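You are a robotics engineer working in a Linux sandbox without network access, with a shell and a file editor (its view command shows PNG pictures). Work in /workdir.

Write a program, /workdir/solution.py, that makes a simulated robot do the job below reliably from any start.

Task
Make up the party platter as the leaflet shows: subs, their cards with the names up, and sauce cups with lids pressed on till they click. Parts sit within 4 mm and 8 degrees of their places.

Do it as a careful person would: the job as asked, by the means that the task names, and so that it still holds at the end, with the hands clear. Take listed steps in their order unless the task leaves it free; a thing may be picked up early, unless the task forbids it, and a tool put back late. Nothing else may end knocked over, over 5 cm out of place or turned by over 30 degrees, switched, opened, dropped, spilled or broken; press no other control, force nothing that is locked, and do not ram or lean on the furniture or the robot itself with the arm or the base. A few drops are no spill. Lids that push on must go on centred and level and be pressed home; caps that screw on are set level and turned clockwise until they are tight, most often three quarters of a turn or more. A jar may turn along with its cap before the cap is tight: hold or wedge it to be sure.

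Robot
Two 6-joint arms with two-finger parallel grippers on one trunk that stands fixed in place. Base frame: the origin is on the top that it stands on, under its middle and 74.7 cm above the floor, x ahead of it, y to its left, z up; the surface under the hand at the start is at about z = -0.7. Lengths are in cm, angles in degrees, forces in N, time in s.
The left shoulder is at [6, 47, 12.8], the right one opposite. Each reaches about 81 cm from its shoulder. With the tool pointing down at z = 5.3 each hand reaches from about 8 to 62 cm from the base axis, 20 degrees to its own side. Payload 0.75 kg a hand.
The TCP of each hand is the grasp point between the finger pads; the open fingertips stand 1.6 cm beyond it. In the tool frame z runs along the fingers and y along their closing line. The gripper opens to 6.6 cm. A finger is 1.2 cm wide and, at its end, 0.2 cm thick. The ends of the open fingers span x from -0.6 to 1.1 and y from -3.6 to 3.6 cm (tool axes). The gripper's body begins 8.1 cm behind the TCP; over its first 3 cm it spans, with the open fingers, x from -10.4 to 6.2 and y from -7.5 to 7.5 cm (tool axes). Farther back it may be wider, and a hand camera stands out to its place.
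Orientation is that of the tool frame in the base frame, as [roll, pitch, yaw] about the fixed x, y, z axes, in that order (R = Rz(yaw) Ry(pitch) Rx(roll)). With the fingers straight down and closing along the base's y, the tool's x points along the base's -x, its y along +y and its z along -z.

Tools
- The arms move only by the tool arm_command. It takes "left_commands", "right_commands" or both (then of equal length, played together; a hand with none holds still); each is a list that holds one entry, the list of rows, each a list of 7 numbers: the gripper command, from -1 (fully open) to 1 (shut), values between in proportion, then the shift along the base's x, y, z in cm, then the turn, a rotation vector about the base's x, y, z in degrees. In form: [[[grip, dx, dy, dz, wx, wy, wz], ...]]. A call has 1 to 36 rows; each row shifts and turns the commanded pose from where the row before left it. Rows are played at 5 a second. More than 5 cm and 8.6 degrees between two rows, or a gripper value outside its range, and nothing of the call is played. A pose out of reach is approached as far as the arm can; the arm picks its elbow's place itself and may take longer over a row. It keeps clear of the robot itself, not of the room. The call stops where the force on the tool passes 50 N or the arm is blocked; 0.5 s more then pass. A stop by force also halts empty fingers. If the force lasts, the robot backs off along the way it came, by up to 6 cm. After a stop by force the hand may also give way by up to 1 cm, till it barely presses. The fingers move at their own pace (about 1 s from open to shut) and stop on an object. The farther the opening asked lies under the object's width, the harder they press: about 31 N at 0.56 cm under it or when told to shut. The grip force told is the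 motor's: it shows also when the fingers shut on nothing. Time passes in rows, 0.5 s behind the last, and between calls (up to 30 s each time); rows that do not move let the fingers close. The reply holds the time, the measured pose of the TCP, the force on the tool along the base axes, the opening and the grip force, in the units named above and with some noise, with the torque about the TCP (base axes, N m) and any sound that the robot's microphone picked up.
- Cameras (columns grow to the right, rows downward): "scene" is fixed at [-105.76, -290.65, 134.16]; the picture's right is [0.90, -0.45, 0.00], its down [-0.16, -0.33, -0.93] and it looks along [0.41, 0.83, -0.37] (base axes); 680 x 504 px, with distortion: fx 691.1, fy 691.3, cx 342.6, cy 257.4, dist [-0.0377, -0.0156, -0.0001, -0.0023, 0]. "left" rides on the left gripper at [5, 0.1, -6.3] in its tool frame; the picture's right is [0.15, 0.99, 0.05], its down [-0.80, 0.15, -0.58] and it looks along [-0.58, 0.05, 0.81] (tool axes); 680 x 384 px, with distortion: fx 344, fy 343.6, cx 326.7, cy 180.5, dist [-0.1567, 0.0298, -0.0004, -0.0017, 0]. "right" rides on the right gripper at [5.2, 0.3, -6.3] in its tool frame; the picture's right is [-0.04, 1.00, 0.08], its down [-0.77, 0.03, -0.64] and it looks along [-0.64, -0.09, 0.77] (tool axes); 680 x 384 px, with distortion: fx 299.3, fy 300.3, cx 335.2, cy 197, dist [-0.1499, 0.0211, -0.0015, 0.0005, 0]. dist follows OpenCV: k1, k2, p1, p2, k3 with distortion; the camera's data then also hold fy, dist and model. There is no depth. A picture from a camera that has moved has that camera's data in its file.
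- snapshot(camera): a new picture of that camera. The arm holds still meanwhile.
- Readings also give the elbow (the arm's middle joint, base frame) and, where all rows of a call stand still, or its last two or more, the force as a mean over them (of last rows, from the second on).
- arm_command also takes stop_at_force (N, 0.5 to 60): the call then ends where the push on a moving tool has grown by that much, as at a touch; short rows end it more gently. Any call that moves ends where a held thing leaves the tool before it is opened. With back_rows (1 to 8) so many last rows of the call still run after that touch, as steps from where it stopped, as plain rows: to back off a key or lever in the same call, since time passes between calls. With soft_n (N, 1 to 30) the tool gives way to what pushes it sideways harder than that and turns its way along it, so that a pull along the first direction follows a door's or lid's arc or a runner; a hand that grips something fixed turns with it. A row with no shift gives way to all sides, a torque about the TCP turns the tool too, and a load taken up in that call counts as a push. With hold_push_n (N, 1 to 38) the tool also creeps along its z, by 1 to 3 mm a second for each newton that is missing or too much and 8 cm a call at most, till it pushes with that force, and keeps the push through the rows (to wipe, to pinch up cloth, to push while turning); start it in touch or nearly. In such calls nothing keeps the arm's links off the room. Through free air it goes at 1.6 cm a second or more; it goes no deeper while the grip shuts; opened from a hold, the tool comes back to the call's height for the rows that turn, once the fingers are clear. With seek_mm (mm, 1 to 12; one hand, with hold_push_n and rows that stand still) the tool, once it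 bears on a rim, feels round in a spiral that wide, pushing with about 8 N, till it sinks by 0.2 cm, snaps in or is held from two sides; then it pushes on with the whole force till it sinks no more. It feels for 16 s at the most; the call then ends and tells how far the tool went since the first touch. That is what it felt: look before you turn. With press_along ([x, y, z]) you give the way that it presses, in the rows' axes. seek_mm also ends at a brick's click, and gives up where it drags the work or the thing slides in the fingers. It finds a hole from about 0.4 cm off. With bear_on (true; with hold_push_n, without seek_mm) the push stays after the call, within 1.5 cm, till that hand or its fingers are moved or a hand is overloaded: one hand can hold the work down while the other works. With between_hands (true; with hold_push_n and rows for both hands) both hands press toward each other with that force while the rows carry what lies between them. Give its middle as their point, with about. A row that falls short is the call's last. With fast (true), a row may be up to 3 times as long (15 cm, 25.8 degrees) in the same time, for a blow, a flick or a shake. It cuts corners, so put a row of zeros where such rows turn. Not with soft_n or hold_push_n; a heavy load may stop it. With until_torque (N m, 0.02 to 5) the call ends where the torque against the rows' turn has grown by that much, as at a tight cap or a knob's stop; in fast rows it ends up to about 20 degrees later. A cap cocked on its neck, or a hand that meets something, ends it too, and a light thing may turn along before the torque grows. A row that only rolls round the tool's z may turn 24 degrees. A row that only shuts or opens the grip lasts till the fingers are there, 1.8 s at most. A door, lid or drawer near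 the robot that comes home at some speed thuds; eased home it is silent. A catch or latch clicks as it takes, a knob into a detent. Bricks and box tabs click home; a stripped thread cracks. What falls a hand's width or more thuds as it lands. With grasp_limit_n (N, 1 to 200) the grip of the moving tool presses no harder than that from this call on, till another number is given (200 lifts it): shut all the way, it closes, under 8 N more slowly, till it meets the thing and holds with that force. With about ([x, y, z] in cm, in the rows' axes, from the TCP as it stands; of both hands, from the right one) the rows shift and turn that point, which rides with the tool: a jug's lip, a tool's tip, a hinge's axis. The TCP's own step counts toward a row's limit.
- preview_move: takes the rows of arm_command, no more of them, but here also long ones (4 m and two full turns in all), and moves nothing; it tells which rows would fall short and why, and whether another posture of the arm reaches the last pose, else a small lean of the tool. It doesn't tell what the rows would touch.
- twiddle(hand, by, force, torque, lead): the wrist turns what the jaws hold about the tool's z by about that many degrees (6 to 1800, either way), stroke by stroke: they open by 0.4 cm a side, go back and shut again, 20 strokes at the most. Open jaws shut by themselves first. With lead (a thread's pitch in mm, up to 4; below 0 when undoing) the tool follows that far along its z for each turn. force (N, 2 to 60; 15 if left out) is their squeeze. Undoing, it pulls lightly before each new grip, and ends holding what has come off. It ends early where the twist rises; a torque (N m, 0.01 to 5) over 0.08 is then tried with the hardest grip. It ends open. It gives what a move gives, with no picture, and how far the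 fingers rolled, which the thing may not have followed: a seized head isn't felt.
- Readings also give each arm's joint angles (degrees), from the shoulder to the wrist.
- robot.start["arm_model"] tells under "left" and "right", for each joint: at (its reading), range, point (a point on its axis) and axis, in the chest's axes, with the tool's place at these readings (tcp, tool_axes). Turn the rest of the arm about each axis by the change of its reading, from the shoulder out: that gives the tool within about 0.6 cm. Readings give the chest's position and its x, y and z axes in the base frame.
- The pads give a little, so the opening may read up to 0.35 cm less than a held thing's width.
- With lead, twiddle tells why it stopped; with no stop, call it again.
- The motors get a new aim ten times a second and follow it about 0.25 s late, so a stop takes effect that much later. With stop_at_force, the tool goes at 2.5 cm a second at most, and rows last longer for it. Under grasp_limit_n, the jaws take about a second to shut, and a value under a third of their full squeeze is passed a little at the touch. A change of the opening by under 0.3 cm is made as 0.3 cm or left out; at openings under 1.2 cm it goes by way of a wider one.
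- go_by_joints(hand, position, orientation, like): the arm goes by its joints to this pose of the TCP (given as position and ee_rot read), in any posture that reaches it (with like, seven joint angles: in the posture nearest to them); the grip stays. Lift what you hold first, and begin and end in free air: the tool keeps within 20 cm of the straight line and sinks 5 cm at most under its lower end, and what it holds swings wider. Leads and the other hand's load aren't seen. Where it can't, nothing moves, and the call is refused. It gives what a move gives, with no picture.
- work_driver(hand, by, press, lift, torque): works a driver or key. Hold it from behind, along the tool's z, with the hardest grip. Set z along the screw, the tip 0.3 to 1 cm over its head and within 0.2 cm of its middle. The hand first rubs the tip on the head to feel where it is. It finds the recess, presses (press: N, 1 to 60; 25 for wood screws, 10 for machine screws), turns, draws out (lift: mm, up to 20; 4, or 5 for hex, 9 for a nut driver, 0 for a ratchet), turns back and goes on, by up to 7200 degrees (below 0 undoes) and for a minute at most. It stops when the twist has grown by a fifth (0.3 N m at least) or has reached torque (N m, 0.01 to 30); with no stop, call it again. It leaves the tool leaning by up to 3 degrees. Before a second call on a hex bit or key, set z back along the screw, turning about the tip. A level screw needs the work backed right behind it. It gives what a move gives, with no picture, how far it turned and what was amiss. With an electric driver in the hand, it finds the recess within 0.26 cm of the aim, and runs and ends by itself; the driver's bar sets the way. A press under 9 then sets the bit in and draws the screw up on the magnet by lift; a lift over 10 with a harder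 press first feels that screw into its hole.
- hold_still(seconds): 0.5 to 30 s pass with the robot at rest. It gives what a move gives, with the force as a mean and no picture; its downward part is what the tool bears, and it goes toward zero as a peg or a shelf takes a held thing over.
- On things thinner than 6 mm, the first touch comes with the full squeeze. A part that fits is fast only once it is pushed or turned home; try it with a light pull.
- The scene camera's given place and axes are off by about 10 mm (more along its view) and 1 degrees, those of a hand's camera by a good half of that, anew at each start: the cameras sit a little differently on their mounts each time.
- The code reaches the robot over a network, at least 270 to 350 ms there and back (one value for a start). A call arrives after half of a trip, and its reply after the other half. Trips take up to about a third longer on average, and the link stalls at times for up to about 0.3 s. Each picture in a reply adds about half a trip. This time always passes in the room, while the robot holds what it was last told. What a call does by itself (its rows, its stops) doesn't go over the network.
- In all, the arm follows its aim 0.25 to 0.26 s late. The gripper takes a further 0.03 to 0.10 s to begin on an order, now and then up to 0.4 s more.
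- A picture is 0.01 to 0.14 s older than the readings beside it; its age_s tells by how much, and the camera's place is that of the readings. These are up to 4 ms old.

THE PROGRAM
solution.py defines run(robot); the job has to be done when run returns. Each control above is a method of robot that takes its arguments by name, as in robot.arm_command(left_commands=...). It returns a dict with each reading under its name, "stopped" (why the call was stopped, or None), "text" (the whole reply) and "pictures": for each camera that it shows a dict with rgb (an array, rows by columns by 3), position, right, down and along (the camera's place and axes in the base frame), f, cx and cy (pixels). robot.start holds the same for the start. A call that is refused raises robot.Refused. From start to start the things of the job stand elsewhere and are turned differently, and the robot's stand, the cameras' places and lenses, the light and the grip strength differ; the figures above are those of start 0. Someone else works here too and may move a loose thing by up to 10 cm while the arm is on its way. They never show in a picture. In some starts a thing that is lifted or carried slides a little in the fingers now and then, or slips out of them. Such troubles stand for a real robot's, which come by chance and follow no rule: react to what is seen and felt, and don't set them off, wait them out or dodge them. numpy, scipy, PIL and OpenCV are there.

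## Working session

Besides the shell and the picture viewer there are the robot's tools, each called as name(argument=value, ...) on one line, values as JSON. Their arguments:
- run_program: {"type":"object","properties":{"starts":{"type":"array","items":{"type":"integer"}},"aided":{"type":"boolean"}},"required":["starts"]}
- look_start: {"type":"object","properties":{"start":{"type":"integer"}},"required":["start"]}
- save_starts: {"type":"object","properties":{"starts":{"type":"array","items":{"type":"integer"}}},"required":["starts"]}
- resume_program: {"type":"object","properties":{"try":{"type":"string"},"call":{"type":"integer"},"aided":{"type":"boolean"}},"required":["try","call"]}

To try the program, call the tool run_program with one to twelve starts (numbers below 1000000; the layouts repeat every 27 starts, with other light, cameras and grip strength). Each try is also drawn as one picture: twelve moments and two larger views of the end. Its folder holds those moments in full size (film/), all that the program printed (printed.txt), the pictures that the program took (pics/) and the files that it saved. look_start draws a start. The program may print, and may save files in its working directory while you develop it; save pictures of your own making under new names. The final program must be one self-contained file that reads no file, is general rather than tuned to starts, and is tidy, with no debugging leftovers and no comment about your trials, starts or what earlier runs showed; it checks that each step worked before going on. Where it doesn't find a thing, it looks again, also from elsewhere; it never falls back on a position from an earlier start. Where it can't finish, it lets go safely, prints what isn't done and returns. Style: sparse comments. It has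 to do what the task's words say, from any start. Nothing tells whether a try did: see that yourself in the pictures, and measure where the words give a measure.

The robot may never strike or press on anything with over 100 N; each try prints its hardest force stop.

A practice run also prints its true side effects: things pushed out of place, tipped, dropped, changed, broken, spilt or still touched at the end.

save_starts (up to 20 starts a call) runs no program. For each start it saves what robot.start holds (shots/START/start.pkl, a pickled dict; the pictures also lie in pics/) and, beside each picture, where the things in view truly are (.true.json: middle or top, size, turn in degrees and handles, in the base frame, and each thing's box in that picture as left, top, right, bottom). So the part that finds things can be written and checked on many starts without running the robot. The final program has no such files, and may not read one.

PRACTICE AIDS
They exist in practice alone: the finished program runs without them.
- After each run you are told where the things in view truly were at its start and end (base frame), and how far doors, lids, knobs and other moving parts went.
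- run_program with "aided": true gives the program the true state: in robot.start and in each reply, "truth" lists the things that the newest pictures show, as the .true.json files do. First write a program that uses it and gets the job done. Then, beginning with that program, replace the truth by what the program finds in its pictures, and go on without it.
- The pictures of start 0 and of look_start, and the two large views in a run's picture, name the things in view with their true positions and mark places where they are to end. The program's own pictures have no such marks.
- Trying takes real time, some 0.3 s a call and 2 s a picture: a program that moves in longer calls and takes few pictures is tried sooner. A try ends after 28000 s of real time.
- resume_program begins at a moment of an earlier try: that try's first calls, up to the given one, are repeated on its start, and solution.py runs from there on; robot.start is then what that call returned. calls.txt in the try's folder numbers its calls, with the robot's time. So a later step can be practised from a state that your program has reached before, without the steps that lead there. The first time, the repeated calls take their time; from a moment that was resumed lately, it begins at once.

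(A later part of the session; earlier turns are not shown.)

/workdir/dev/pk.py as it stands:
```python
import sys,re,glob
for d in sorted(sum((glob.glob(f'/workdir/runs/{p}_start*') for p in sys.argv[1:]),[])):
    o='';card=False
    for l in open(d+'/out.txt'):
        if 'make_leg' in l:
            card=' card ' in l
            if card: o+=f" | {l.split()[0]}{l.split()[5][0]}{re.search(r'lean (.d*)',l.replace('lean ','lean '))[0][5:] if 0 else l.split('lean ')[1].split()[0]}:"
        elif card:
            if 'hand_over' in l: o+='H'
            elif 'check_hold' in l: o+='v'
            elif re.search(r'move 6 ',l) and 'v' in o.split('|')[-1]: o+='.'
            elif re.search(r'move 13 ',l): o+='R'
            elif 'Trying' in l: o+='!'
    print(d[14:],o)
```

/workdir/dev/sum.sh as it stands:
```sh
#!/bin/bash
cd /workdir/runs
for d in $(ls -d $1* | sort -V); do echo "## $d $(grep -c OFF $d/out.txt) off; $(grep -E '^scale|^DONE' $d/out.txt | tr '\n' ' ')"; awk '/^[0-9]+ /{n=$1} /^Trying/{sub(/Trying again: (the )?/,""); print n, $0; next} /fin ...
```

run_program(starts=[121,122,115,133,134,131,112,124,126,116,127,118], aided=true)

```text
start 121: the program ran to its end; ended at 1507 s after 733 calls; force stops 0; side effects: none; picture: runs/040_start121/film.png
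truly, at the start (base frame, cm): party platter middle [38.6, 0.7, 0.3], turned -96.0 degrees; ham sub middle [19.3, 28.3, 1.9], turned 158.0 degrees; ham sub middle [57.5, 36.5, 1.9], turned -118.0 degrees; ham card middle [38.5, -26.0, 3.7], turned -119.0 degrees; turkey sub middle [29.0, 43.0, 3.2], turned 105.0 degrees; turkey sub middle [34.0, 26.8, 3.2], turned -91.0 degrees; turkey card middle [46.6, -30.5, 3.7], turned 61.0 degrees; veggie sub middle [58.4, 27.4, 1.9], turned -10.0 degrees; veggie sub middle [42.2, 38.2, 3.2], turned 31.0 degrees; veggie card middle [42.5, -28.2, 3.7], turned -119.0 degrees; marinara sauce cup middle [27.4, -35.4, 1.2], turned 38.0 degrees; garlic sauce cup middle [13.5, -12.0, 1.2], turned 147.0 degrees; pesto sauce cup middle [20.1, -25.2, 1.2], turned -8.0 degrees; honey mustard sauce cup middle [10.9, 1.1, 1.2], turned -113.0 degrees; sauce lid middle [28.1, -20.9, -0.1], turned 92.0 degrees; sauce lid middle [40.2, -45.1, -0.1], turned 52.0 degrees
truly, at the end (base frame, cm): party platter middle [38.5, 0.6, 0.3], turned -96.0 degrees; ham sub middle [45.4, 10.1, 2.3], turned 84.0 degrees; ham sub middle [38.4, 10.8, 2.3], turned 85.0 degrees; ham card middle [50.2, 9.5, 3.7], turned -96.0 degrees; turkey sub middle [37.3, 0.7, 2.3], turned 84.0 degrees; turkey sub middle [44.4, 0.0, 2.3], turned 84.0 degrees; turkey card middle [49.1, -0.5, 3.7], turned -96.0 degrees; veggie sub middle [43.5, -10.1, 2.3], turned -96.0 degrees; veggie sub middle [36.4, -9.3, 2.3], turned 85.0 degrees; veggie card middle [48.6, -10.7, 3.7], turned 84.0 degrees; marinara sauce cup middle [30.9, 12.7, 1.6], turned -131.0 degrees; garlic sauce cup middle [30.3, 5.1, 1.6], turned 110.0 degrees; pesto sauce cup middle [29.4, -2.4, 1.6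], turned -21.0 degrees; honey mustard sauce cup middle [28.8, -9.8, 1.6], turned -126.0 degrees; sauce lid middle [29.4, -2.4, 3.2], turned 94.0 degrees; sauce lid middle [30.9, 12.7, 3.2], turned -40.0 degrees
The platter is made up.

start 122: the program ran to its end; ended at 1444 s after 706 calls; force stops 0; side effects: none; picture: runs/040_start122/film.png
truly, at the start (base frame, cm): party platter middle [39.6, 10.5, 0.4], turned -97.0 degrees; ham sub middle [33.0, 39.5, 3.4], turned -95.0 degrees; ham sub middle [42.6, 47.5, 3.4], turned -96.0 degrees; ham card middle [39.8, -15.4, 4.0], turned -111.0 degrees; turkey sub middle [30.6, 53.4, 3.4], turned -54.0 degrees; turkey sub middle [53.2, 41.1, 3.4], turned 0.0 degrees; turkey card middle [44.3, -17.1, 4.0], turned -111.0 degrees; veggie sub middle [53.5, 31.9, 3.4], turned 81.0 degrees; veggie sub middle [20.1, 33.2, 2.1], turned -158.0 degrees; veggie card middle [48.8, -18.8, 4.0], turned 69.0 degrees; marinara sauce cup middle [1.6, -20.0, 1.3], turned 162.0 degrees; garlic sauce cup middle [25.3, -13.1, 1.3], turned -174.0 degrees; pesto sauce cup middle [14.0, -8.7, 1.3], turned 98.0 degrees; honey mustard sauce cup middle [32.0, -28.4, 1.3], turned 77.0 degrees; sauce lid middle [15.9, -35.3, 0.0], turned -99.0 degrees; sauce lid middle [22.0, -27.9, 0.0], turned 97.0 degrees
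truly, at the end (base frame, cm): party platter middle [39.6, 10.6, 0.4], turned -97.0 degrees; ham sub middle [39.5, 21.2, 2.5], turned -97.0 degrees; ham sub middle [47.1, 20.4, 2.5], turned 83.0 degrees; ham card middle [52.2, 19.8, 4.0], turned -97.0 degrees; turkey sub middle [38.3, 10.8, 2.5], turned -97.0 degrees; turkey sub middle [45.8, 9.8, 2.5], turned -97.0 degrees; turkey card middle [50.9, 9.3, 4.0], turned -97.0 degrees; veggie sub middle [37.0, 0.3, 2.5], turned 84.0 degrees; veggie sub middle [44.5, -0.6, 2.5], turned -97.0 degrees; veggie card middle [49.6, -1.3, 4.0], turned 83.0 degrees; marinara sauce cup middle [32.0, 23.4, 1.8], turned -23.0 degrees; garlic sauce cup middle [30.9, 15.4, 1.8], turned 75.0 degrees; pesto sauce cup middle [30.0, 7.7, 1.8], turned 129.0 degrees; honey mustard sauce cup middle [29.0, -0.3, 1.8], turned 63.0 degrees; sauce lid middle [29.0, -0.3, 3.5], turned 179.0 degrees; sauce lid middle [32.0, 23.4, 3.5], turned 144.0 degrees
The platter is made up.

start 115: the program ran to its end; ended at 1379 s after 678 calls; force stops 0; side effects: none; picture: runs/040_start115/film.png
truly, at the start (base frame, cm): party platter middle [40.6, -14.3, 0.7], turned -86.0 degrees; ham sub middle [21.4, 31.9, 3.4], turned 107.0 degrees; ham sub middle [32.0, 12.4, 3.4], turned 38.0 degrees; ham card middle [40.8, -38.0, 4.0], turned -110.0 degrees; turkey sub middle [20.4, 16.8, 3.4], turned -109.0 degrees; turkey sub middle [44.2, 27.3, 3.4], turned -95.0 degrees; turkey card middle [45.0, -39.5, 4.0], turned 70.0 degrees; veggie sub middle [56.5, 16.2, 2.2], turned 165.0 degrees; veggie sub middle [19.7, -2.3, 2.2], turned 111.0 degrees; veggie card middle [49.3, -41.1, 4.0], turned -110.0 degrees; marinara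 sauce cup middle [17.9, -28.7, 1.5], turned -108.0 degrees; garlic sauce cup middle [16.3, -15.4, 1.5], turned -18.0 degrees; pesto sauce cup middle [35.4, -45.5, 1.5], turned -10.0 degrees; honey mustard sauce cup middle [33.4, -37.0, 1.5], turned 64.0 degrees; sauce lid middle [25.4, -60.8, 0.3], turned 132.0 degrees; sauce lid middle [42.7, -64.8, 0.3], turned -156.0 degrees
truly, at the end (base frame, cm): party platter middle [40.7, -14.3, 0.7], turned -86.0 degrees; ham sub middle [45.8, -4.2, 2.6], turned -85.0 degrees; ham sub middle [38.7, -4.6, 2.6], turned -86.0 degrees; ham card middle [50.5, -3.6, 4.0], turned 94.0 degrees; turkey sub middle [46.3, -13.8, 2.6], turned -85.0 degrees; turkey sub middle [39.5, -14.4, 2.6], turned -86.0 degrees; turkey card middle [51.2, -13.5, 4.0], turned 94.0 degrees; veggie sub middle [47.3, -23.7, 2.6], turned -85.0 degrees; veggie sub middle [40.2, -24.4, 2.6], turned 95.0 degrees; veggie card middle [52.0, -23.3, 4.0], turned -86.0 degrees; marinara sauce cup middle [31.3, -4.0, 1.9], turned -149.0 degrees; garlic sauce cup middle [31.8, -11.4, 1.9], turned -52.0 degrees; pesto sauce cup middle [32.4, -18.8, 1.9], turned 16.0 degrees; honey mustard sauce cup middle [32.9, -26.0, 1.9], turned 91.0 degrees; sauce lid middle [31.3, -4.0, 3.5], turned -144.0 degrees; sauce lid middle [31.8, -11.4, 3.5], turned -61.0 degrees
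The platter is made up.

start 133: the program ran to its end; ended at 1635 s after 774 calls; force stops 0; side effects: none; picture: runs/040_start133/film.png
truly, at the start (base frame, cm): party platter middle [41.2, -9.9, 0.2], turned -83.0 degrees; ham sub middle [20.7, -9.5, 1.7], turned -76.0 degrees; ham sub middle [32.5, 37.1, 2.5], turned 125.0 degrees; ham card middle [49.4, -35.9, 3.5], turned 86.0 degrees; turkey sub middle [17.6, 12.0, 1.7], turned 102.0 degrees; turkey sub middle [50.6, 38.0, 1.7], turned 21.0 degrees; turkey card middle [44.9, -35.6, 3.5], turned 86.0 degrees; veggie sub middle [34.8, 23.8, 3.0], turned 66.0 degrees; veggie sub middle [19.2, 29.1, 3.0], turned 118.0 degrees; veggie card middle [53.9, -36.2, 3.5], turned 86.0 degrees; garlic sauce cup middle [33.8, -37.2, 1.0], turned -50.0 degrees; pesto sauce cup middle [65.9, -44.7, 1.0], turned -54.0 degrees; honey mustard sauce cup middle [37.8, -49.7, 1.0], turned 15.0 degrees; sauce lid middle [19.8, -49.1, -0.2], turned 163.0 degrees; sauce lid middle [52.2, -58.2, -0.2], turned 169.0 degrees; sauce lid middle [62.6, -32.8, -0.2], turned 101.0 degrees
truly, at the end (base frame, cm): party platter middle [41.2, -9.9, 0.2], turned -83.0 degrees; ham sub middle [38.7, -0.3, 2.1], turned 97.0 degrees; ham sub middle [45.9, 0.7, 2.1], turned -83.0 degrees; ham card middle [50.9, 1.1, 3.5], turned -83.0 degrees; turkey sub middle [40.1, -9.9, 2.1], turned 97.0 degrees; turkey sub middle [47.0, -9.3, 2.1], turned -83.0 degrees; turkey card middle [51.5, -8.7, 3.5], turned -83.0 degrees; veggie sub middle [41.3, -19.8, 2.1], turned 96.0 degrees; veggie sub middle [48.1, -19.1, 2.1], turned 96.0 degrees; veggie card middle [52.9, -18.4, 3.5], turned 97.0 degrees; marinara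 sauce cup middle [31.6, 0.0, 1.4], turned -132.0 degrees; garlic sauce cup middle [32.4, -7.2, 1.4], turned -21.0 degrees; pesto sauce cup middle [33.0, -14.6, 1.4], turned -66.0 degrees; honey mustard sauce cup middle [34.1, -22.1, 1.4], turned 67.0 degrees; sauce lid middle [34.1, -22.1, 3.0], turned -108.0 degrees; sauce lid middle [32.4, -7.2, 3.0], turned -109.0 degrees
The platter is made up.

start 134: the program ran to its end; ended at 1584 s after 743 calls; force stops 0; side effects: none; picture: runs/040_start134/film.png
truly, at the start (base frame, cm): party platter middle [36.1, -13.5, 0.1], turned -96.0 degrees; ham sub middle [17.2, 20.5, 3.0], turned 64.0 degrees; ham sub middle [34.8, 37.0, 1.8], turned 78.0 degrees; ham card middle [45.3, -40.7, 3.6], turned -100.0 degrees; turkey sub middle [16.5, 0.6, 1.8], turned 9.0 degrees; turkey sub middle [45.8, 33.5, 1.8], turned -40.0 degrees; turkey card middle [36.0, -39.0, 3.6], turned -100.0 degrees; veggie sub middle [35.5, 13.7, 3.0], turned -105.0 degrees; veggie sub middle [20.3, 33.9, 3.0], turned 73.0 degrees; veggie card middle [40.7, -39.8, 3.6], turned 80.0 degrees; garlic sauce cup middle [59.7, -44.5, 1.0], turned 178.0 degrees; pesto sauce cup middle [27.9, -35.1, 1.0], turned -75.0 degrees; honey mustard sauce cup middle [12.7, -24.9, 1.0], turned 83.0 degrees; sauce lid middle [20.3, -58.1, -0.3], turned -139.0 degrees; sauce lid middle [46.1, -57.7, -0.3], turned -76.0 degrees; sauce lid middle [61.2, -31.4, -0.3], turned -52.0 degrees
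truly, at the end (base frame, cm): party platter middle [36.1, -13.5, 0.1], turned -96.0 degrees; ham sub middle [43.1, -4.0, 2.2], turned -96.0 degrees; ham sub middle [35.9, -3.2, 2.2], turned 85.0 degrees; ham card middle [48.2, -4.3, 3.6], turned 84.0 degrees; turkey sub middle [35.0, -13.4, 2.2], turned 85.0 degrees; turkey sub middle [42.1, -14.2, 2.2], turned -96.0 degrees; turkey card middle [47.0, -14.5, 3.6], turned -96.0 degrees; veggie sub middle [41.2, -24.4, 2.2], turned 84.0 degrees; veggie sub middle [33.8, -23.7, 2.2], turned 85.0 degrees; veggie card middle [46.3, -24.7, 3.6], turned 84.0 degrees; marinara sauce cup middle [28.4, -1.1, 1.4], turned 102.0 degrees; garlic sauce cup middle [27.6, -8.8, 1.4], turned -173.0 degrees; pesto sauce cup middle [26.9, -16.3, 1.4], turned -81.0 degrees; honey mustard sauce cup middle [26.0, -24.4, 1.4], turned 41.0 degrees; sauce lid middle [26.9, -16.3, 3.1], turned -63.0 degrees; sauce lid middle [27.6, -8.8, 3.1], turned 13.0 degrees
The platter is made up.

start 131: the program ran to its end; ended at 1564 s after 721 calls; force stops 0; side effects: none; picture: runs/040_start131/film.png
truly, at the start (base frame, cm): party platter middle [38.4, -19.6, 0.6], turned -90.0 degrees; ham sub middle [31.9, 37.9, 2.3], turned 11.0 degrees; ham sub middle [14.9, 14.6, 2.3], turned -77.0 degrees; ham card middle [39.8, -45.4, 4.1], turned 101.0 degrees; turkey sub middle [49.0, 17.4, 3.0], turned -15.0 degrees; turkey sub middle [45.8, 26.9, 3.1], turned -25.0 degrees; turkey card middle [35.1, -46.3, 4.1], turned 101.0 degrees; veggie sub middle [40.8, 9.2, 3.5], turned -35.0 degrees; veggie sub middle [26.7, 17.2, 3.5], turned -80.0 degrees; veggie card middle [44.4, -44.5, 4.1], turned 101.0 degrees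; marinara sauce cup middle [7.7, -25.7, 1.5], turned 12.0 degrees; garlic sauce cup middle [19.3, -55.8, 1.5], turned -46.0 degrees; pesto sauce cup middle [15.3, -7.5, 1.5], turned -99.0 degrees; honey mustard sauce cup middle [59.9, -49.6, 1.5], turned 148.0 degrees; sauce lid middle [30.9, -66.5, 0.3], turned -68.0 degrees; sauce lid middle [53.1, -67.0, 0.3], turned -33.0 degrees
truly, at the end (base frame, cm): party platter middle [38.4, -19.6, 0.6], turned -90.0 degrees; ham sub middle [44.5, -9.3, 2.7], turned 90.0 degrees; ham sub middle [37.1, -9.2, 2.7], turned 89.0 degrees; ham card middle [49.6, -9.3, 4.1], turned 90.0 degrees; turkey sub middle [37.1, -19.5, 2.7], turned -90.0 degrees; turkey sub middle [44.4, -19.6, 2.7], turned -90.0 degrees; turkey card middle [49.5, -19.6, 4.1], turned -90.0 degrees; veggie sub middle [37.1, -29.9, 2.7], turned -90.0 degrees; veggie sub middle [44.5, -30.0, 2.7], turned -90.0 degrees; veggie card middle [49.4, -29.9, 4.1], turned -90.0 degrees; marinara sauce cup middle [29.4, -7.8, 2.0], turned -49.0 degrees; garlic sauce cup middle [29.4, -15.6, 2.0], turned -45.0 degrees; pesto sauce cup middle [29.2, -23.5, 2.0], turned -135.0 degrees; honey mustard sauce cup middle [29.2, -31.3, 2.0], turned -137.0 degrees; sauce lid middle [29.4, -15.6, 3.6], turned 22.0 degrees; sauce lid middle [29.2, -23.5, 3.6], turned 42.0 degrees
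The platter is made up.

start 112: the program ran to its end; ended at 1777 s after 840 calls; force stops 0; side effects: none; picture: runs/040_start112/film.png
truly, at the start (base frame, cm): party platter middle [40.7, -1.1, 0.0], turned 92.0 degrees; ham sub middle [17.3, 23.9, 1.7], turned 143.0 degrees; ham sub middle [45.4, 26.5, 2.9], turned -179.0 degrees; ham card middle [42.8, -29.5, 3.5], turned 102.0 degrees; turkey sub middle [19.3, 37.4, 1.7], turned 65.0 degrees; turkey sub middle [55.2, 33.4, 1.7], turned 17.0 degrees; turkey card middle [52.1, -27.5, 3.5], turned 102.0 degrees; veggie sub middle [35.3, 35.3, 2.9], turned 53.0 degrees; veggie sub middle [35.2, 23.1, 2.9], turned 13.0 degrees; veggie card middle [47.5, -28.5, 3.5], turned 102.0 degrees; marinara sauce cup middle [12.1, -12.7, 0.9], turned -24.0 degrees; garlic sauce cup middle [62.4, -33.4, 0.9], turned 101.0 degrees; pesto sauce cup middle [27.7, -36.4, 0.9], turned 118.0 degrees; sauce lid middle [29.0, -50.0, -0.4], turned -92.0 degrees; sauce lid middle [50.8, -47.3, -0.4], turned 46.0 degrees; sauce lid middle [25.2, -23.7, -0.4], turned -110.0 degrees
truly, at the end (base frame, cm): party platter middle [40.7, -1.2, 0.0], turned 93.0 degrees; ham sub middle [35.2, -12.0, 2.1], turned -87.0 degrees; ham sub middle [42.3, -11.6, 2.1], turned 93.0 degrees; ham card middle [29.9, -12.1, 3.5], turned 92.0 degrees; turkey sub middle [34.6, -1.5, 2.1], turned 93.0 degrees; turkey sub middle [42.0, -1.2, 2.1], turned 93.0 degrees; turkey card middle [29.2, -1.7, 3.5], turned 93.0 degrees; veggie sub middle [34.1, 8.9, 2.1], turned -87.0 degrees; veggie sub middle [41.6, 9.2, 2.1], turned -87.0 degrees; veggie card middle [29.0, 8.6, 3.5], turned -88.0 degrees; marinara sauce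 cup middle [50.1, -12.6, 1.3], turned -60.0 degrees; garlic sauce cup middle [49.8, -4.8, 1.3], turned 147.0 degrees; pesto sauce cup middle [49.6, 3.2, 1.3], turned 148.0 degrees; honey mustard sauce cup middle [49.3, 10.8, 1.3], turned -105.0 degrees; sauce lid middle [50.1, -12.6, 3.0], turned 19.0 degrees; sauce lid middle [49.6, 3.2, 3.0], turned 162.0 degrees
The platter is made up.

start 124: the program ran to its end; ended at 1623 s after 744 calls; force stops 0; side effects: none; picture: runs/040_start124/film.png
truly, at the start (base frame, cm): party platter middle [31.2, -19.5, 0.4], turned -175.0 degrees; ham sub middle [13.3, 7.2, 2.0], turned -101.0 degrees; ham sub middle [18.5, 25.6, 3.2], turned -117.0 degrees; ham card middle [50.4, -34.5, 3.6], turned 109.0 degrees; turkey sub middle [28.0, 21.2, 3.2], turned 23.0 degrees; turkey sub middle [34.1, 29.4, 3.2], turned -129.0 degrees; turkey card middle [42.2, -37.4, 3.6], turned 109.0 degrees; veggie sub middle [39.8, 12.3, 3.2], turned -97.0 degrees; veggie sub middle [31.0, 9.2, 3.2], turned -160.0 degrees; veggie card middle [46.3, -36.0, 3.6], turned 109.0 degrees; marinara sauce cup middle [37.1, -55.3, 1.3], turned -98.0 degrees; garlic sauce cup middle [44.5, -59.8, 1.3], turned 75.0 degrees; pesto sauce cup middle [30.6, -37.9, 1.3], turned 17.0 degrees; honey mustard sauce cup middle [47.7, -49.6, 1.3], turned -54.0 degrees; sauce lid middle [32.8, -63.3, 0.1], turned 78.0 degrees; sauce lid middle [59.0, -64.0, 0.1], turned -71.0 degrees
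truly, at the end (base frame, cm): party platter middle [31.7, -19.4, 0.4], turned -174.0 degrees; ham sub middle [41.6, -24.0, 2.4], turned -174.0 degrees; ham sub middle [40.9, -17.2, 2.4], turned -174.0 degrees; ham card middle [42.1, -28.7, 3.6], turned -175.0 degrees; turkey sub middle [31.5, -18.3, 2.4], turned -174.0 degrees; turkey sub middle [32.3, -24.9, 2.4], turned 5.0 degrees; turkey card middle [32.6, -29.6, 3.6], turned -174.0 degrees; veggie sub middle [22.7, -25.9, 2.4], turned -174.0 degrees; veggie sub middle [22.0, -19.1, 2.4], turned 6.0 degrees; veggie card middle [23.3, -30.5, 3.6], turned -175.0 degrees; marinara sauce cup middle [41.5, -10.3, 1.7], turned -10.0 degrees; garlic sauce cup middle [34.4, -11.0, 1.7], turned 148.0 degrees; pesto sauce cup middle [27.1, -11.7, 1.7], turned 31.0 degrees; honey mustard sauce cup middle [20.2, -12.3, 1.7], turned -4.0 degrees; sauce lid middle [41.5, -10.3, 3.2], turned 158.0 degrees; sauce lid middle [34.4, -11.0, 3.2], turned 10.0 degrees
The platter is made up.

start 126: the program ran to its end; ended at 1540 s after 757 calls; force stops 0; side effects: none; picture: runs/040_start126/film.png
truly, at the start (base frame, cm): party platter middle [38.7, 16.0, 0.7], turned -90.0 degrees; ham sub middle [24.0, 42.0, 3.3], turned 173.0 degrees; ham sub middle [40.2, 41.9, 3.7], turned 120.0 degrees; ham card middle [42.5, -10.2, 4.2], turned -101.0 degrees; turkey sub middle [44.0, 53.4, 3.7], turned 35.0 degrees; turkey sub middle [54.4, 52.8, 3.2], turned 174.0 degrees; turkey card middle [47.2, -11.2, 4.2], turned 79.0 degrees; veggie sub middle [54.2, 42.1, 2.4], turned -92.0 degrees; veggie sub middle [20.9, 51.8, 2.4], turned 118.0 degrees; veggie card middle [52.0, -12.1, 4.2], turned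 -101.0 degrees; marinara sauce cup middle [42.4, -20.1, 1.6], turned 41.0 degrees; pesto sauce cup middle [32.9, -6.4, 1.6], turned 13.0 degrees; honey mustard sauce cup middle [9.2, -21.1, 1.6], turned -180.0 degrees; sauce lid middle [12.5, -9.0, 0.3], turned -10.0 degrees; sauce lid middle [45.3, -31.0, 0.3], turned -107.0 degrees; sauce lid middle [69.1, -23.1, 0.3], turned -55.0 degrees
truly, at the end (base frame, cm): party platter middle [38.7, 16.0, 0.7], turned -90.0 degrees; ham sub middle [44.9, 26.5, 2.8], turned 89.0 degrees; ham sub middle [37.5, 26.6, 2.8], turned 90.0 degrees; ham card middle [49.8, 26.5, 4.2], turned -90.0 degrees; turkey sub middle [37.3, 16.2, 2.8], turned -91.0 degrees; turkey sub middle [44.7, 16.1, 2.8], turned 90.0 degrees; turkey card middle [50.3, 16.0, 4.2], turned 90.0 degrees; veggie sub middle [44.8, 5.6, 2.8], turned -91.0 degrees; veggie sub middle [37.3, 5.6, 2.8], turned 90.0 degrees; veggie card middle [50.0, 5.3, 4.2], turned -90.0 degrees; marinara sauce cup middle [29.7, 27.8, 2.1], turned 115.0 degrees; garlic sauce cup middle [29.4, 19.9, 2.1], turned 129.0 degrees; honey mustard sauce cup middle [29.7, 4.1, 2.1], turned 142.0 degrees; sauce lid middle [29.4, 19.9, 3.8], turned 65.0 degrees; sauce lid middle [29.5, 11.9, 3.8], turned 108.0 degrees; sauce lid middle [29.7, 4.1, 3.8], turned -57.0 degrees
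The platter is made up.

start 116: the program ran to its end; ended at 1528 s after 750 calls; force stops 0; side effects: none; picture: runs/040_start116/film.png
truly, at the start (base frame, cm): party platter middle [37.7, 7.9, 0.8], turned -89.0 degrees; ham sub middle [33.0, 30.4, 3.5], turned 71.0 degrees; ham sub middle [16.6, 30.0, 3.0], turned 142.0 degrees; ham card middle [43.1, -15.9, 4.1], turned 114.0 degrees; turkey sub middle [24.0, 30.6, 3.5], turned 93.0 degrees; turkey sub middle [48.4, 47.8, 2.4], turned 143.0 degrees; turkey card middle [39.0, -17.7, 4.1], turned -66.0 degrees; veggie sub middle [43.5, 31.5, 3.5], turned -158.0 degrees; veggie sub middle [33.5, 50.6, 3.3], turned 114.0 degrees; veggie card middle [47.2, -14.1, 4.1], turned -66.0 degrees; marinara sauce cup middle [17.0, 4.7, 1.7], turned -73.0 degrees; garlic sauce cup middle [56.1, -37.0, 1.7], turned -51.0 degrees; pesto sauce cup middle [49.2, -31.2, 1.7], turned -19.0 degrees; honey mustard sauce cup middle [33.1, -28.6, 1.7], turned -180.0 degrees; sauce lid middle [19.4, -10.1, 0.4], turned -30.0 degrees; sauce lid middle [24.2, -24.8, 0.4], turned 113.0 degrees
truly, at the end (base frame, cm): party platter middle [37.6, 7.8, 0.8], turned -89.0 degrees; ham sub middle [43.1, 17.8, 2.8], turned 92.0 degrees; ham sub middle [36.3, 17.7, 2.8], turned 91.0 degrees; ham card middle [47.9, 17.8, 4.1], turned 91.0 degrees; turkey sub middle [43.4, 8.0, 2.8], turned 91.0 degrees; turkey sub middle [36.4, 7.8, 2.8], turned 91.0 degrees; turkey card middle [47.8, 7.9, 4.1], turned -89.0 degrees; veggie sub middle [36.7, -1.9, 2.8], turned 91.0 degrees; veggie sub middle [43.6, -1.8, 2.8], turned -89.0 degrees; veggie card middle [48.3, -1.8, 4.1], turned 91.0 degrees; marinara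 sauce cup middle [28.9, 18.8, 2.1], turned -18.0 degrees; garlic sauce cup middle [29.3, 11.3, 2.1], turned -123.0 degrees; pesto sauce cup middle [29.1, 3.9, 2.1], turned 5.0 degrees; sauce lid middle [29.3, 11.3, 3.6], turned 98.0 degrees; sauce lid middle [28.9, 18.8, 3.6], turned -6.0 degrees; sauce lid middle [29.1, 3.9, 3.6], turned 122.0 degrees
The platter is made up.

start 127: the program ran to its end; ended at 1435 s after 712 calls; force stops 0; side effects: none; picture: runs/040_start127/film.png
truly, at the start (base frame, cm): party platter middle [41.1, 6.1, 0.6], turned -93.0 degrees; ham sub middle [18.7, 22.5, 2.1], turned -45.0 degrees; ham sub middle [42.3, 52.5, 2.1], turned 174.0 degrees; ham card middle [49.1, -20.0, 3.7], turned -84.0 degrees; turkey sub middle [37.5, 39.9, 3.2], turned 172.0 degrees; turkey sub middle [20.4, 41.6, 2.1], turned -124.0 degrees; turkey card middle [44.8, -20.5, 3.7], turned -84.0 degrees; veggie sub middle [49.1, 32.5, 3.2], turned -57.0 degrees; veggie sub middle [31.7, 28.8, 3.2], turned -162.0 degrees; veggie card middle [40.6, -21.0, 3.7], turned 96.0 degrees; marinara sauce cup middle [24.1, -16.2, 1.4], turned 153.0 degrees; garlic sauce cup middle [26.7, -35.5, 1.4], turned 83.0 degrees; pesto sauce cup middle [3.9, -29.6, 1.4], turned 37.0 degrees; honey mustard sauce cup middle [55.7, -28.8, 1.4], turned 102.0 degrees; sauce lid middle [16.1, 4.1, 0.2], turned 56.0 degrees; sauce lid middle [33.0, -13.3, 0.2], turned -158.0 degrees
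truly, at the end (base frame, cm): party platter middle [41.0, 6.0, 0.6], turned -94.0 degrees; ham sub middle [47.1, 14.9, 2.5], turned -94.0 degrees; ham sub middle [40.5, 15.4, 2.5], turned 87.0 degrees; ham card middle [51.6, 14.6, 3.7], turned -94.0 degrees; turkey sub middle [46.4, 5.6, 2.5], turned -94.0 degrees; turkey sub middle [39.8, 6.1, 2.5], turned 87.0 degrees; turkey card middle [51.3, 5.3, 3.7], turned -94.0 degrees; veggie sub middle [39.4, -3.1, 2.5], turned -93.0 degrees; veggie sub middle [45.8, -3.6, 2.5], turned -94.0 degrees; veggie card middle [50.2, -3.8, 3.7], turned -94.0 degrees; marinara sauce cup middle [33.5, 16.9, 1.8], turned -76.0 degrees; garlic sauce cup middle [33.4, 9.9, 1.8], turned -81.0 degrees; pesto sauce cup middle [32.9, 3.1, 1.8], turned 117.0 degrees; honey mustard sauce cup middle [32.3, -4.2, 1.8], turned 120.0 degrees; sauce lid middle [33.5, 16.9, 3.3], turned 89.0 degrees; sauce lid middle [32.9, 3.1, 3.3], turned -154.0 degrees
The platter is made up.

start 118: the program ran to its end; ended at 1641 s after 750 calls; force stops 0; side effects: none; picture: runs/040_start118/film.png
truly, at the start (base frame, cm): party platter middle [38.8, 0.0, 0.6], turned -84.0 degrees; ham sub middle [17.4, 26.7, 2.2], turned 16.0 degrees; ham sub middle [16.6, 17.0, 2.2], turned -52.0 degrees; ham card middle [48.6, -29.4, 4.0], turned 98.0 degrees; turkey sub middle [52.9, 40.3, 3.3], turned 130.0 degrees; turkey sub middle [39.1, 50.4, 2.7], turned -176.0 degrees; turkey card middle [53.2, -28.7, 4.0], turned -82.0 degrees; veggie sub middle [47.9, 26.0, 3.3], turned -102.0 degrees; veggie sub middle [22.7, 41.7, 2.7], turned 109.0 degrees; veggie card middle [57.8, -28.0, 4.0], turned -82.0 degrees; marinara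 sauce cup middle [25.4, -44.5, 1.5], turned -154.0 degrees; garlic sauce cup middle [16.4, 3.6, 1.5], turned 113.0 degrees; pesto sauce cup middle [50.9, -48.6, 1.5], turned 102.0 degrees; honey mustard sauce cup middle [12.6, -11.4, 1.5], turned -173.0 degrees; sauce lid middle [14.3, -20.3, 0.2], turned 98.0 degrees; sauce lid middle [32.1, -58.0, 0.2], turned 115.0 degrees
truly, at the end (base frame, cm): party platter middle [38.8, 0.0, 0.6], turned -84.0 degrees; ham sub middle [43.7, 10.6, 2.6], turned -83.0 degrees; ham sub middle [36.5, 9.9, 2.6], turned -84.0 degrees; ham card middle [48.6, 11.3, 4.0], turned 96.0 degrees; turkey sub middle [44.7, 0.7, 2.6], turned -84.0 degrees; turkey sub middle [37.5, -0.1, 2.6], turned 97.0 degrees; turkey card middle [49.7, 1.2, 4.0], turned -84.0 degrees; veggie sub middle [38.7, -10.2, 2.6], turned 97.0 degrees; veggie sub middle [45.9, -9.4, 2.6], turned 96.0 degrees; veggie card middle [50.7, -9.0, 4.0], turned -84.0 degrees; marinara sauce cup middle [29.0, 10.5, 1.9], turned 62.0 degrees; garlic sauce cup middle [29.4, 2.8, 1.9], turned 157.0 degrees; pesto sauce cup middle [30.6, -4.7, 1.9], turned 138.0 degrees; honey mustard sauce cup middle [31.3, -12.4, 1.9], turned 156.0 degrees; sauce lid middle [29.4, 2.8, 3.5], turned 82.0 degrees; sauce lid middle [30.6, -4.7, 3.5], turned -149.0 degrees
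The platter is made up.
```

```bash
cd /workdir; dev/sum.sh 040 200 60; python3 dev/pk.py 040; wc -l src/*.py
```

```text
## 040_start112 11 off; scale 1.008 17 parts DONE 840 1777.2 1867 68 
140 ham sub doesn't sit right;541 pesto cup can't be put down as it is held;FINAL su1.3 su2.3 su0.4 su0.7 su0.8 su1.8 ca1.3 ca2.8/t4 ca0.8 cu2.5 cu1.9 cu1.0 cu3.1 li2.5 li1.9 li80.0 li158.5;
## 040_start115 0 off; scale 0.953 17 parts DONE 678 1378.7 1513 64 
FINAL su1.1 su1.1 su2.1 su0.2 su1.2 su2.1 ca2.0 ca1.3 ca0.7 cu2.4 cu2.5 cu2.1 cu0.7 li2.4 li2.5 li72.3 li0.7;
## 040_start116 0 off; scale 0.943 17 parts DONE 750 1528.1 1737 64 
FINAL su1.8 su2.0 su1.1 su0.2 su0.9 su1.3 ca1.0 ca3.4/t5 ca0.5 cu1.5 cu2.0 cu1.5 cu1.4 li1.5 li2.0 li73.2 li146.7;
## 040_start118 1 off; scale 0.98 17 parts DONE 750 1640.6 1777 71 
447 find_platter_again ;FINAL su0.8 su0.3 su0.8 su0.7 su1.1 su0.8 ca1.1 ca0.6 ca1.0 cu1.2 cu2.9 cu1.2 cu1.0 li76.8 li2.9 li1.2 li76.3;
## 040_start121 5 off; scale 0.976 17 parts DONE 733 1506.5 1591 68 
120   !! stopped in row 16 (left hand): the held thing left the tool; the commanded pose is now the measured one  ;120 stopped in row 16 (left hand): the held thing left the tool; the commanded pose is now the measured one;123 find_again ;256 veggie sub wasn't gripped;FINAL su1.2 su0.9 su0.3 su0.4 su1.5 su1.8 ca2.0/t5 ca2.4/t5 ca3.4/t5 cu1.9 cu2.1 cu1.3 cu1.8 li1.9 li74.4 li1.3 li74.7;
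## 040_start122 0 off; scale 1.023 17 parts DONE 706 1444.0 1584 59 
FINAL su0.8 su1.1 su0.4 su0.4 su0.4 su0.4 ca1.1 ca1.0 ca0.6 cu1.9 cu2.9 cu0.7 cu1.6 li1.9 li77.9 li81.2 li1.6;
## 040_start124 0 off; scale 0.917 17 parts DONE 744 1622.7 1719 68 
422 find_again ;FINAL su1.0 su1.1 su0.6 su1.0 su1.8 su2.1 ca1.3 ca1.7 ca1.0 cu1.8 cu1.4 cu2.1 cu0.6 li1.8 li1.4 li71.4 li142.8;
## 040_start126 1 off; scale 1.016 17 parts DONE 757 1540.3 1654 62 
193 turkey sub doesn't sit right;533 find_again ;FINAL su0.1 su1.4 su2.2 su2.3 su1.3 su1.4 ca2.5/t4 ca2.5/t5 ca2.2 cu1.2 cu2.1 cu1.8 cu1.0 li1.2 li2.1 li78.6 li157.8;
## 040_start127 3 off; scale 0.899 17 parts DONE 712 1434.9 1566 59 
FINAL su0.3 su0.6 su0.7 su0.7 su0.5 su2.0 ca0.8 ca2.8/t5 ca2.3/t5 cu2.5 cu2.4 cu1.8 cu2.8 li2.5 li68.5 li1.8 li70.5;
## 040_start131 0 off; scale 1.0 17 parts DONE 721 1564.0 1653 72 
FINAL su0.2 su0.9 su0.9 su1.1 su0.8 su0.4 ca0.4 ca0.7 ca1.7 cu1.3 cu1.2 cu2.5 cu2.5 li76.9 li1.2 li2.5 li77.9;
## 040_start133 0 off; scale 0.952 17 parts DONE 774 1634.6 1695 77 
121   !! stopped in row 8 (left hand): the held thing left the tool; the commanded pose is now the measured one  ;121 stopped in row 8 (left hand): the held thing left the tool; the commanded pose is now the measured one;123 find_again ;164   !! stopped in row 10 (right hand): the held thing left the tool; the commanded pose is now the measured one  ;164 stopped in row 10 (right hand): the held thing left the tool; the commanded pose is now the measured one;166 find_again ;616   !! stopped in row 8 (right hand): the held thing left the tool; the commanded pose is now the measured one  ;616 stopped in row 8 (right hand): the held thing left the tool; the commanded pose is now the measured one;619 find_again ;FINAL su2.0 su1.1 su1.1 su1.8 su1.6 su1.0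 ca3.5/t5 ca2.7/t5 ca0.7 cu2.4 cu1.2 cu2.0 cu1.2 li73.8 li1.2 li74.6 li1.2;
## 040_start134 2 off; scale 0.996 17 parts DONE 743 1583.6 1715 67 
188 find_again ;FINAL su1.4 su0.5 su0.7 su1.6 su1.5 su1.2 ca1.5 ca2.2/t4 ca2.8 cu1.2 cu1.0 cu1.4 cu2.6 li78.5 li1.0 li1.4 li78.9;
040_start112  | 340r18:v....Rv | 381r0:v.Rv | 411r0:v.....Rv
040_start115  | 320r18:v.Rv | 350r0:v.Rv | 381r0:v.....Rv
040_start116  | 262r45:Hv.v.Rv | 311r45:Hv.v.Rv | 356r18:v..Rvv.......v.Rvv.Rvv.Rv
040_start118  | 322r45:Hv.v.Rv | 369r36:v.Rv | 397r18:v.......vvv.Rvv.Rv
040_start121  | 344r45:Hv.v..Rv | 399r27:v.Rv | 431r1:v.Rv
040_start122  | 286r45:Hv.v..Rv | 339r45:Hv.v..Rv | 390r27:v.Rv
040_start124  | 360r0:v.Rv | 389r0:v.Rv | 419r0: | 426r0:v..Rv
040_start126  | 308r45:Hv.v..Rv | 362l45:v.Rv | 393r45:v.......v.Rv
040_start127  | 303r45:Hv.v...Rv | 364r45:v..Rv | 400r18:v.Rv
040_start131  | 389r9:v.Rv | 417r0:v.Rv | 445r1:v.Rv
040_start133  | 403r36:v.Rv | 435r18:v.Rv | 465r1:v.Rv
040_start134  | 354r9:v....Rv | 397r1:v..Rv | 428r1:v.....Rv
   155 src/a_geom.py
   259 src/b_vision.py
   302 src/c_arm.py
   174 src/d_platter.py
   532 src/e_parts.py
   196 src/f_plan.py
   232 src/g_survey.py
   242 src/h_hands.py
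   195 src/i_job.py
   127 src/x_harness.py
  2414 total
```

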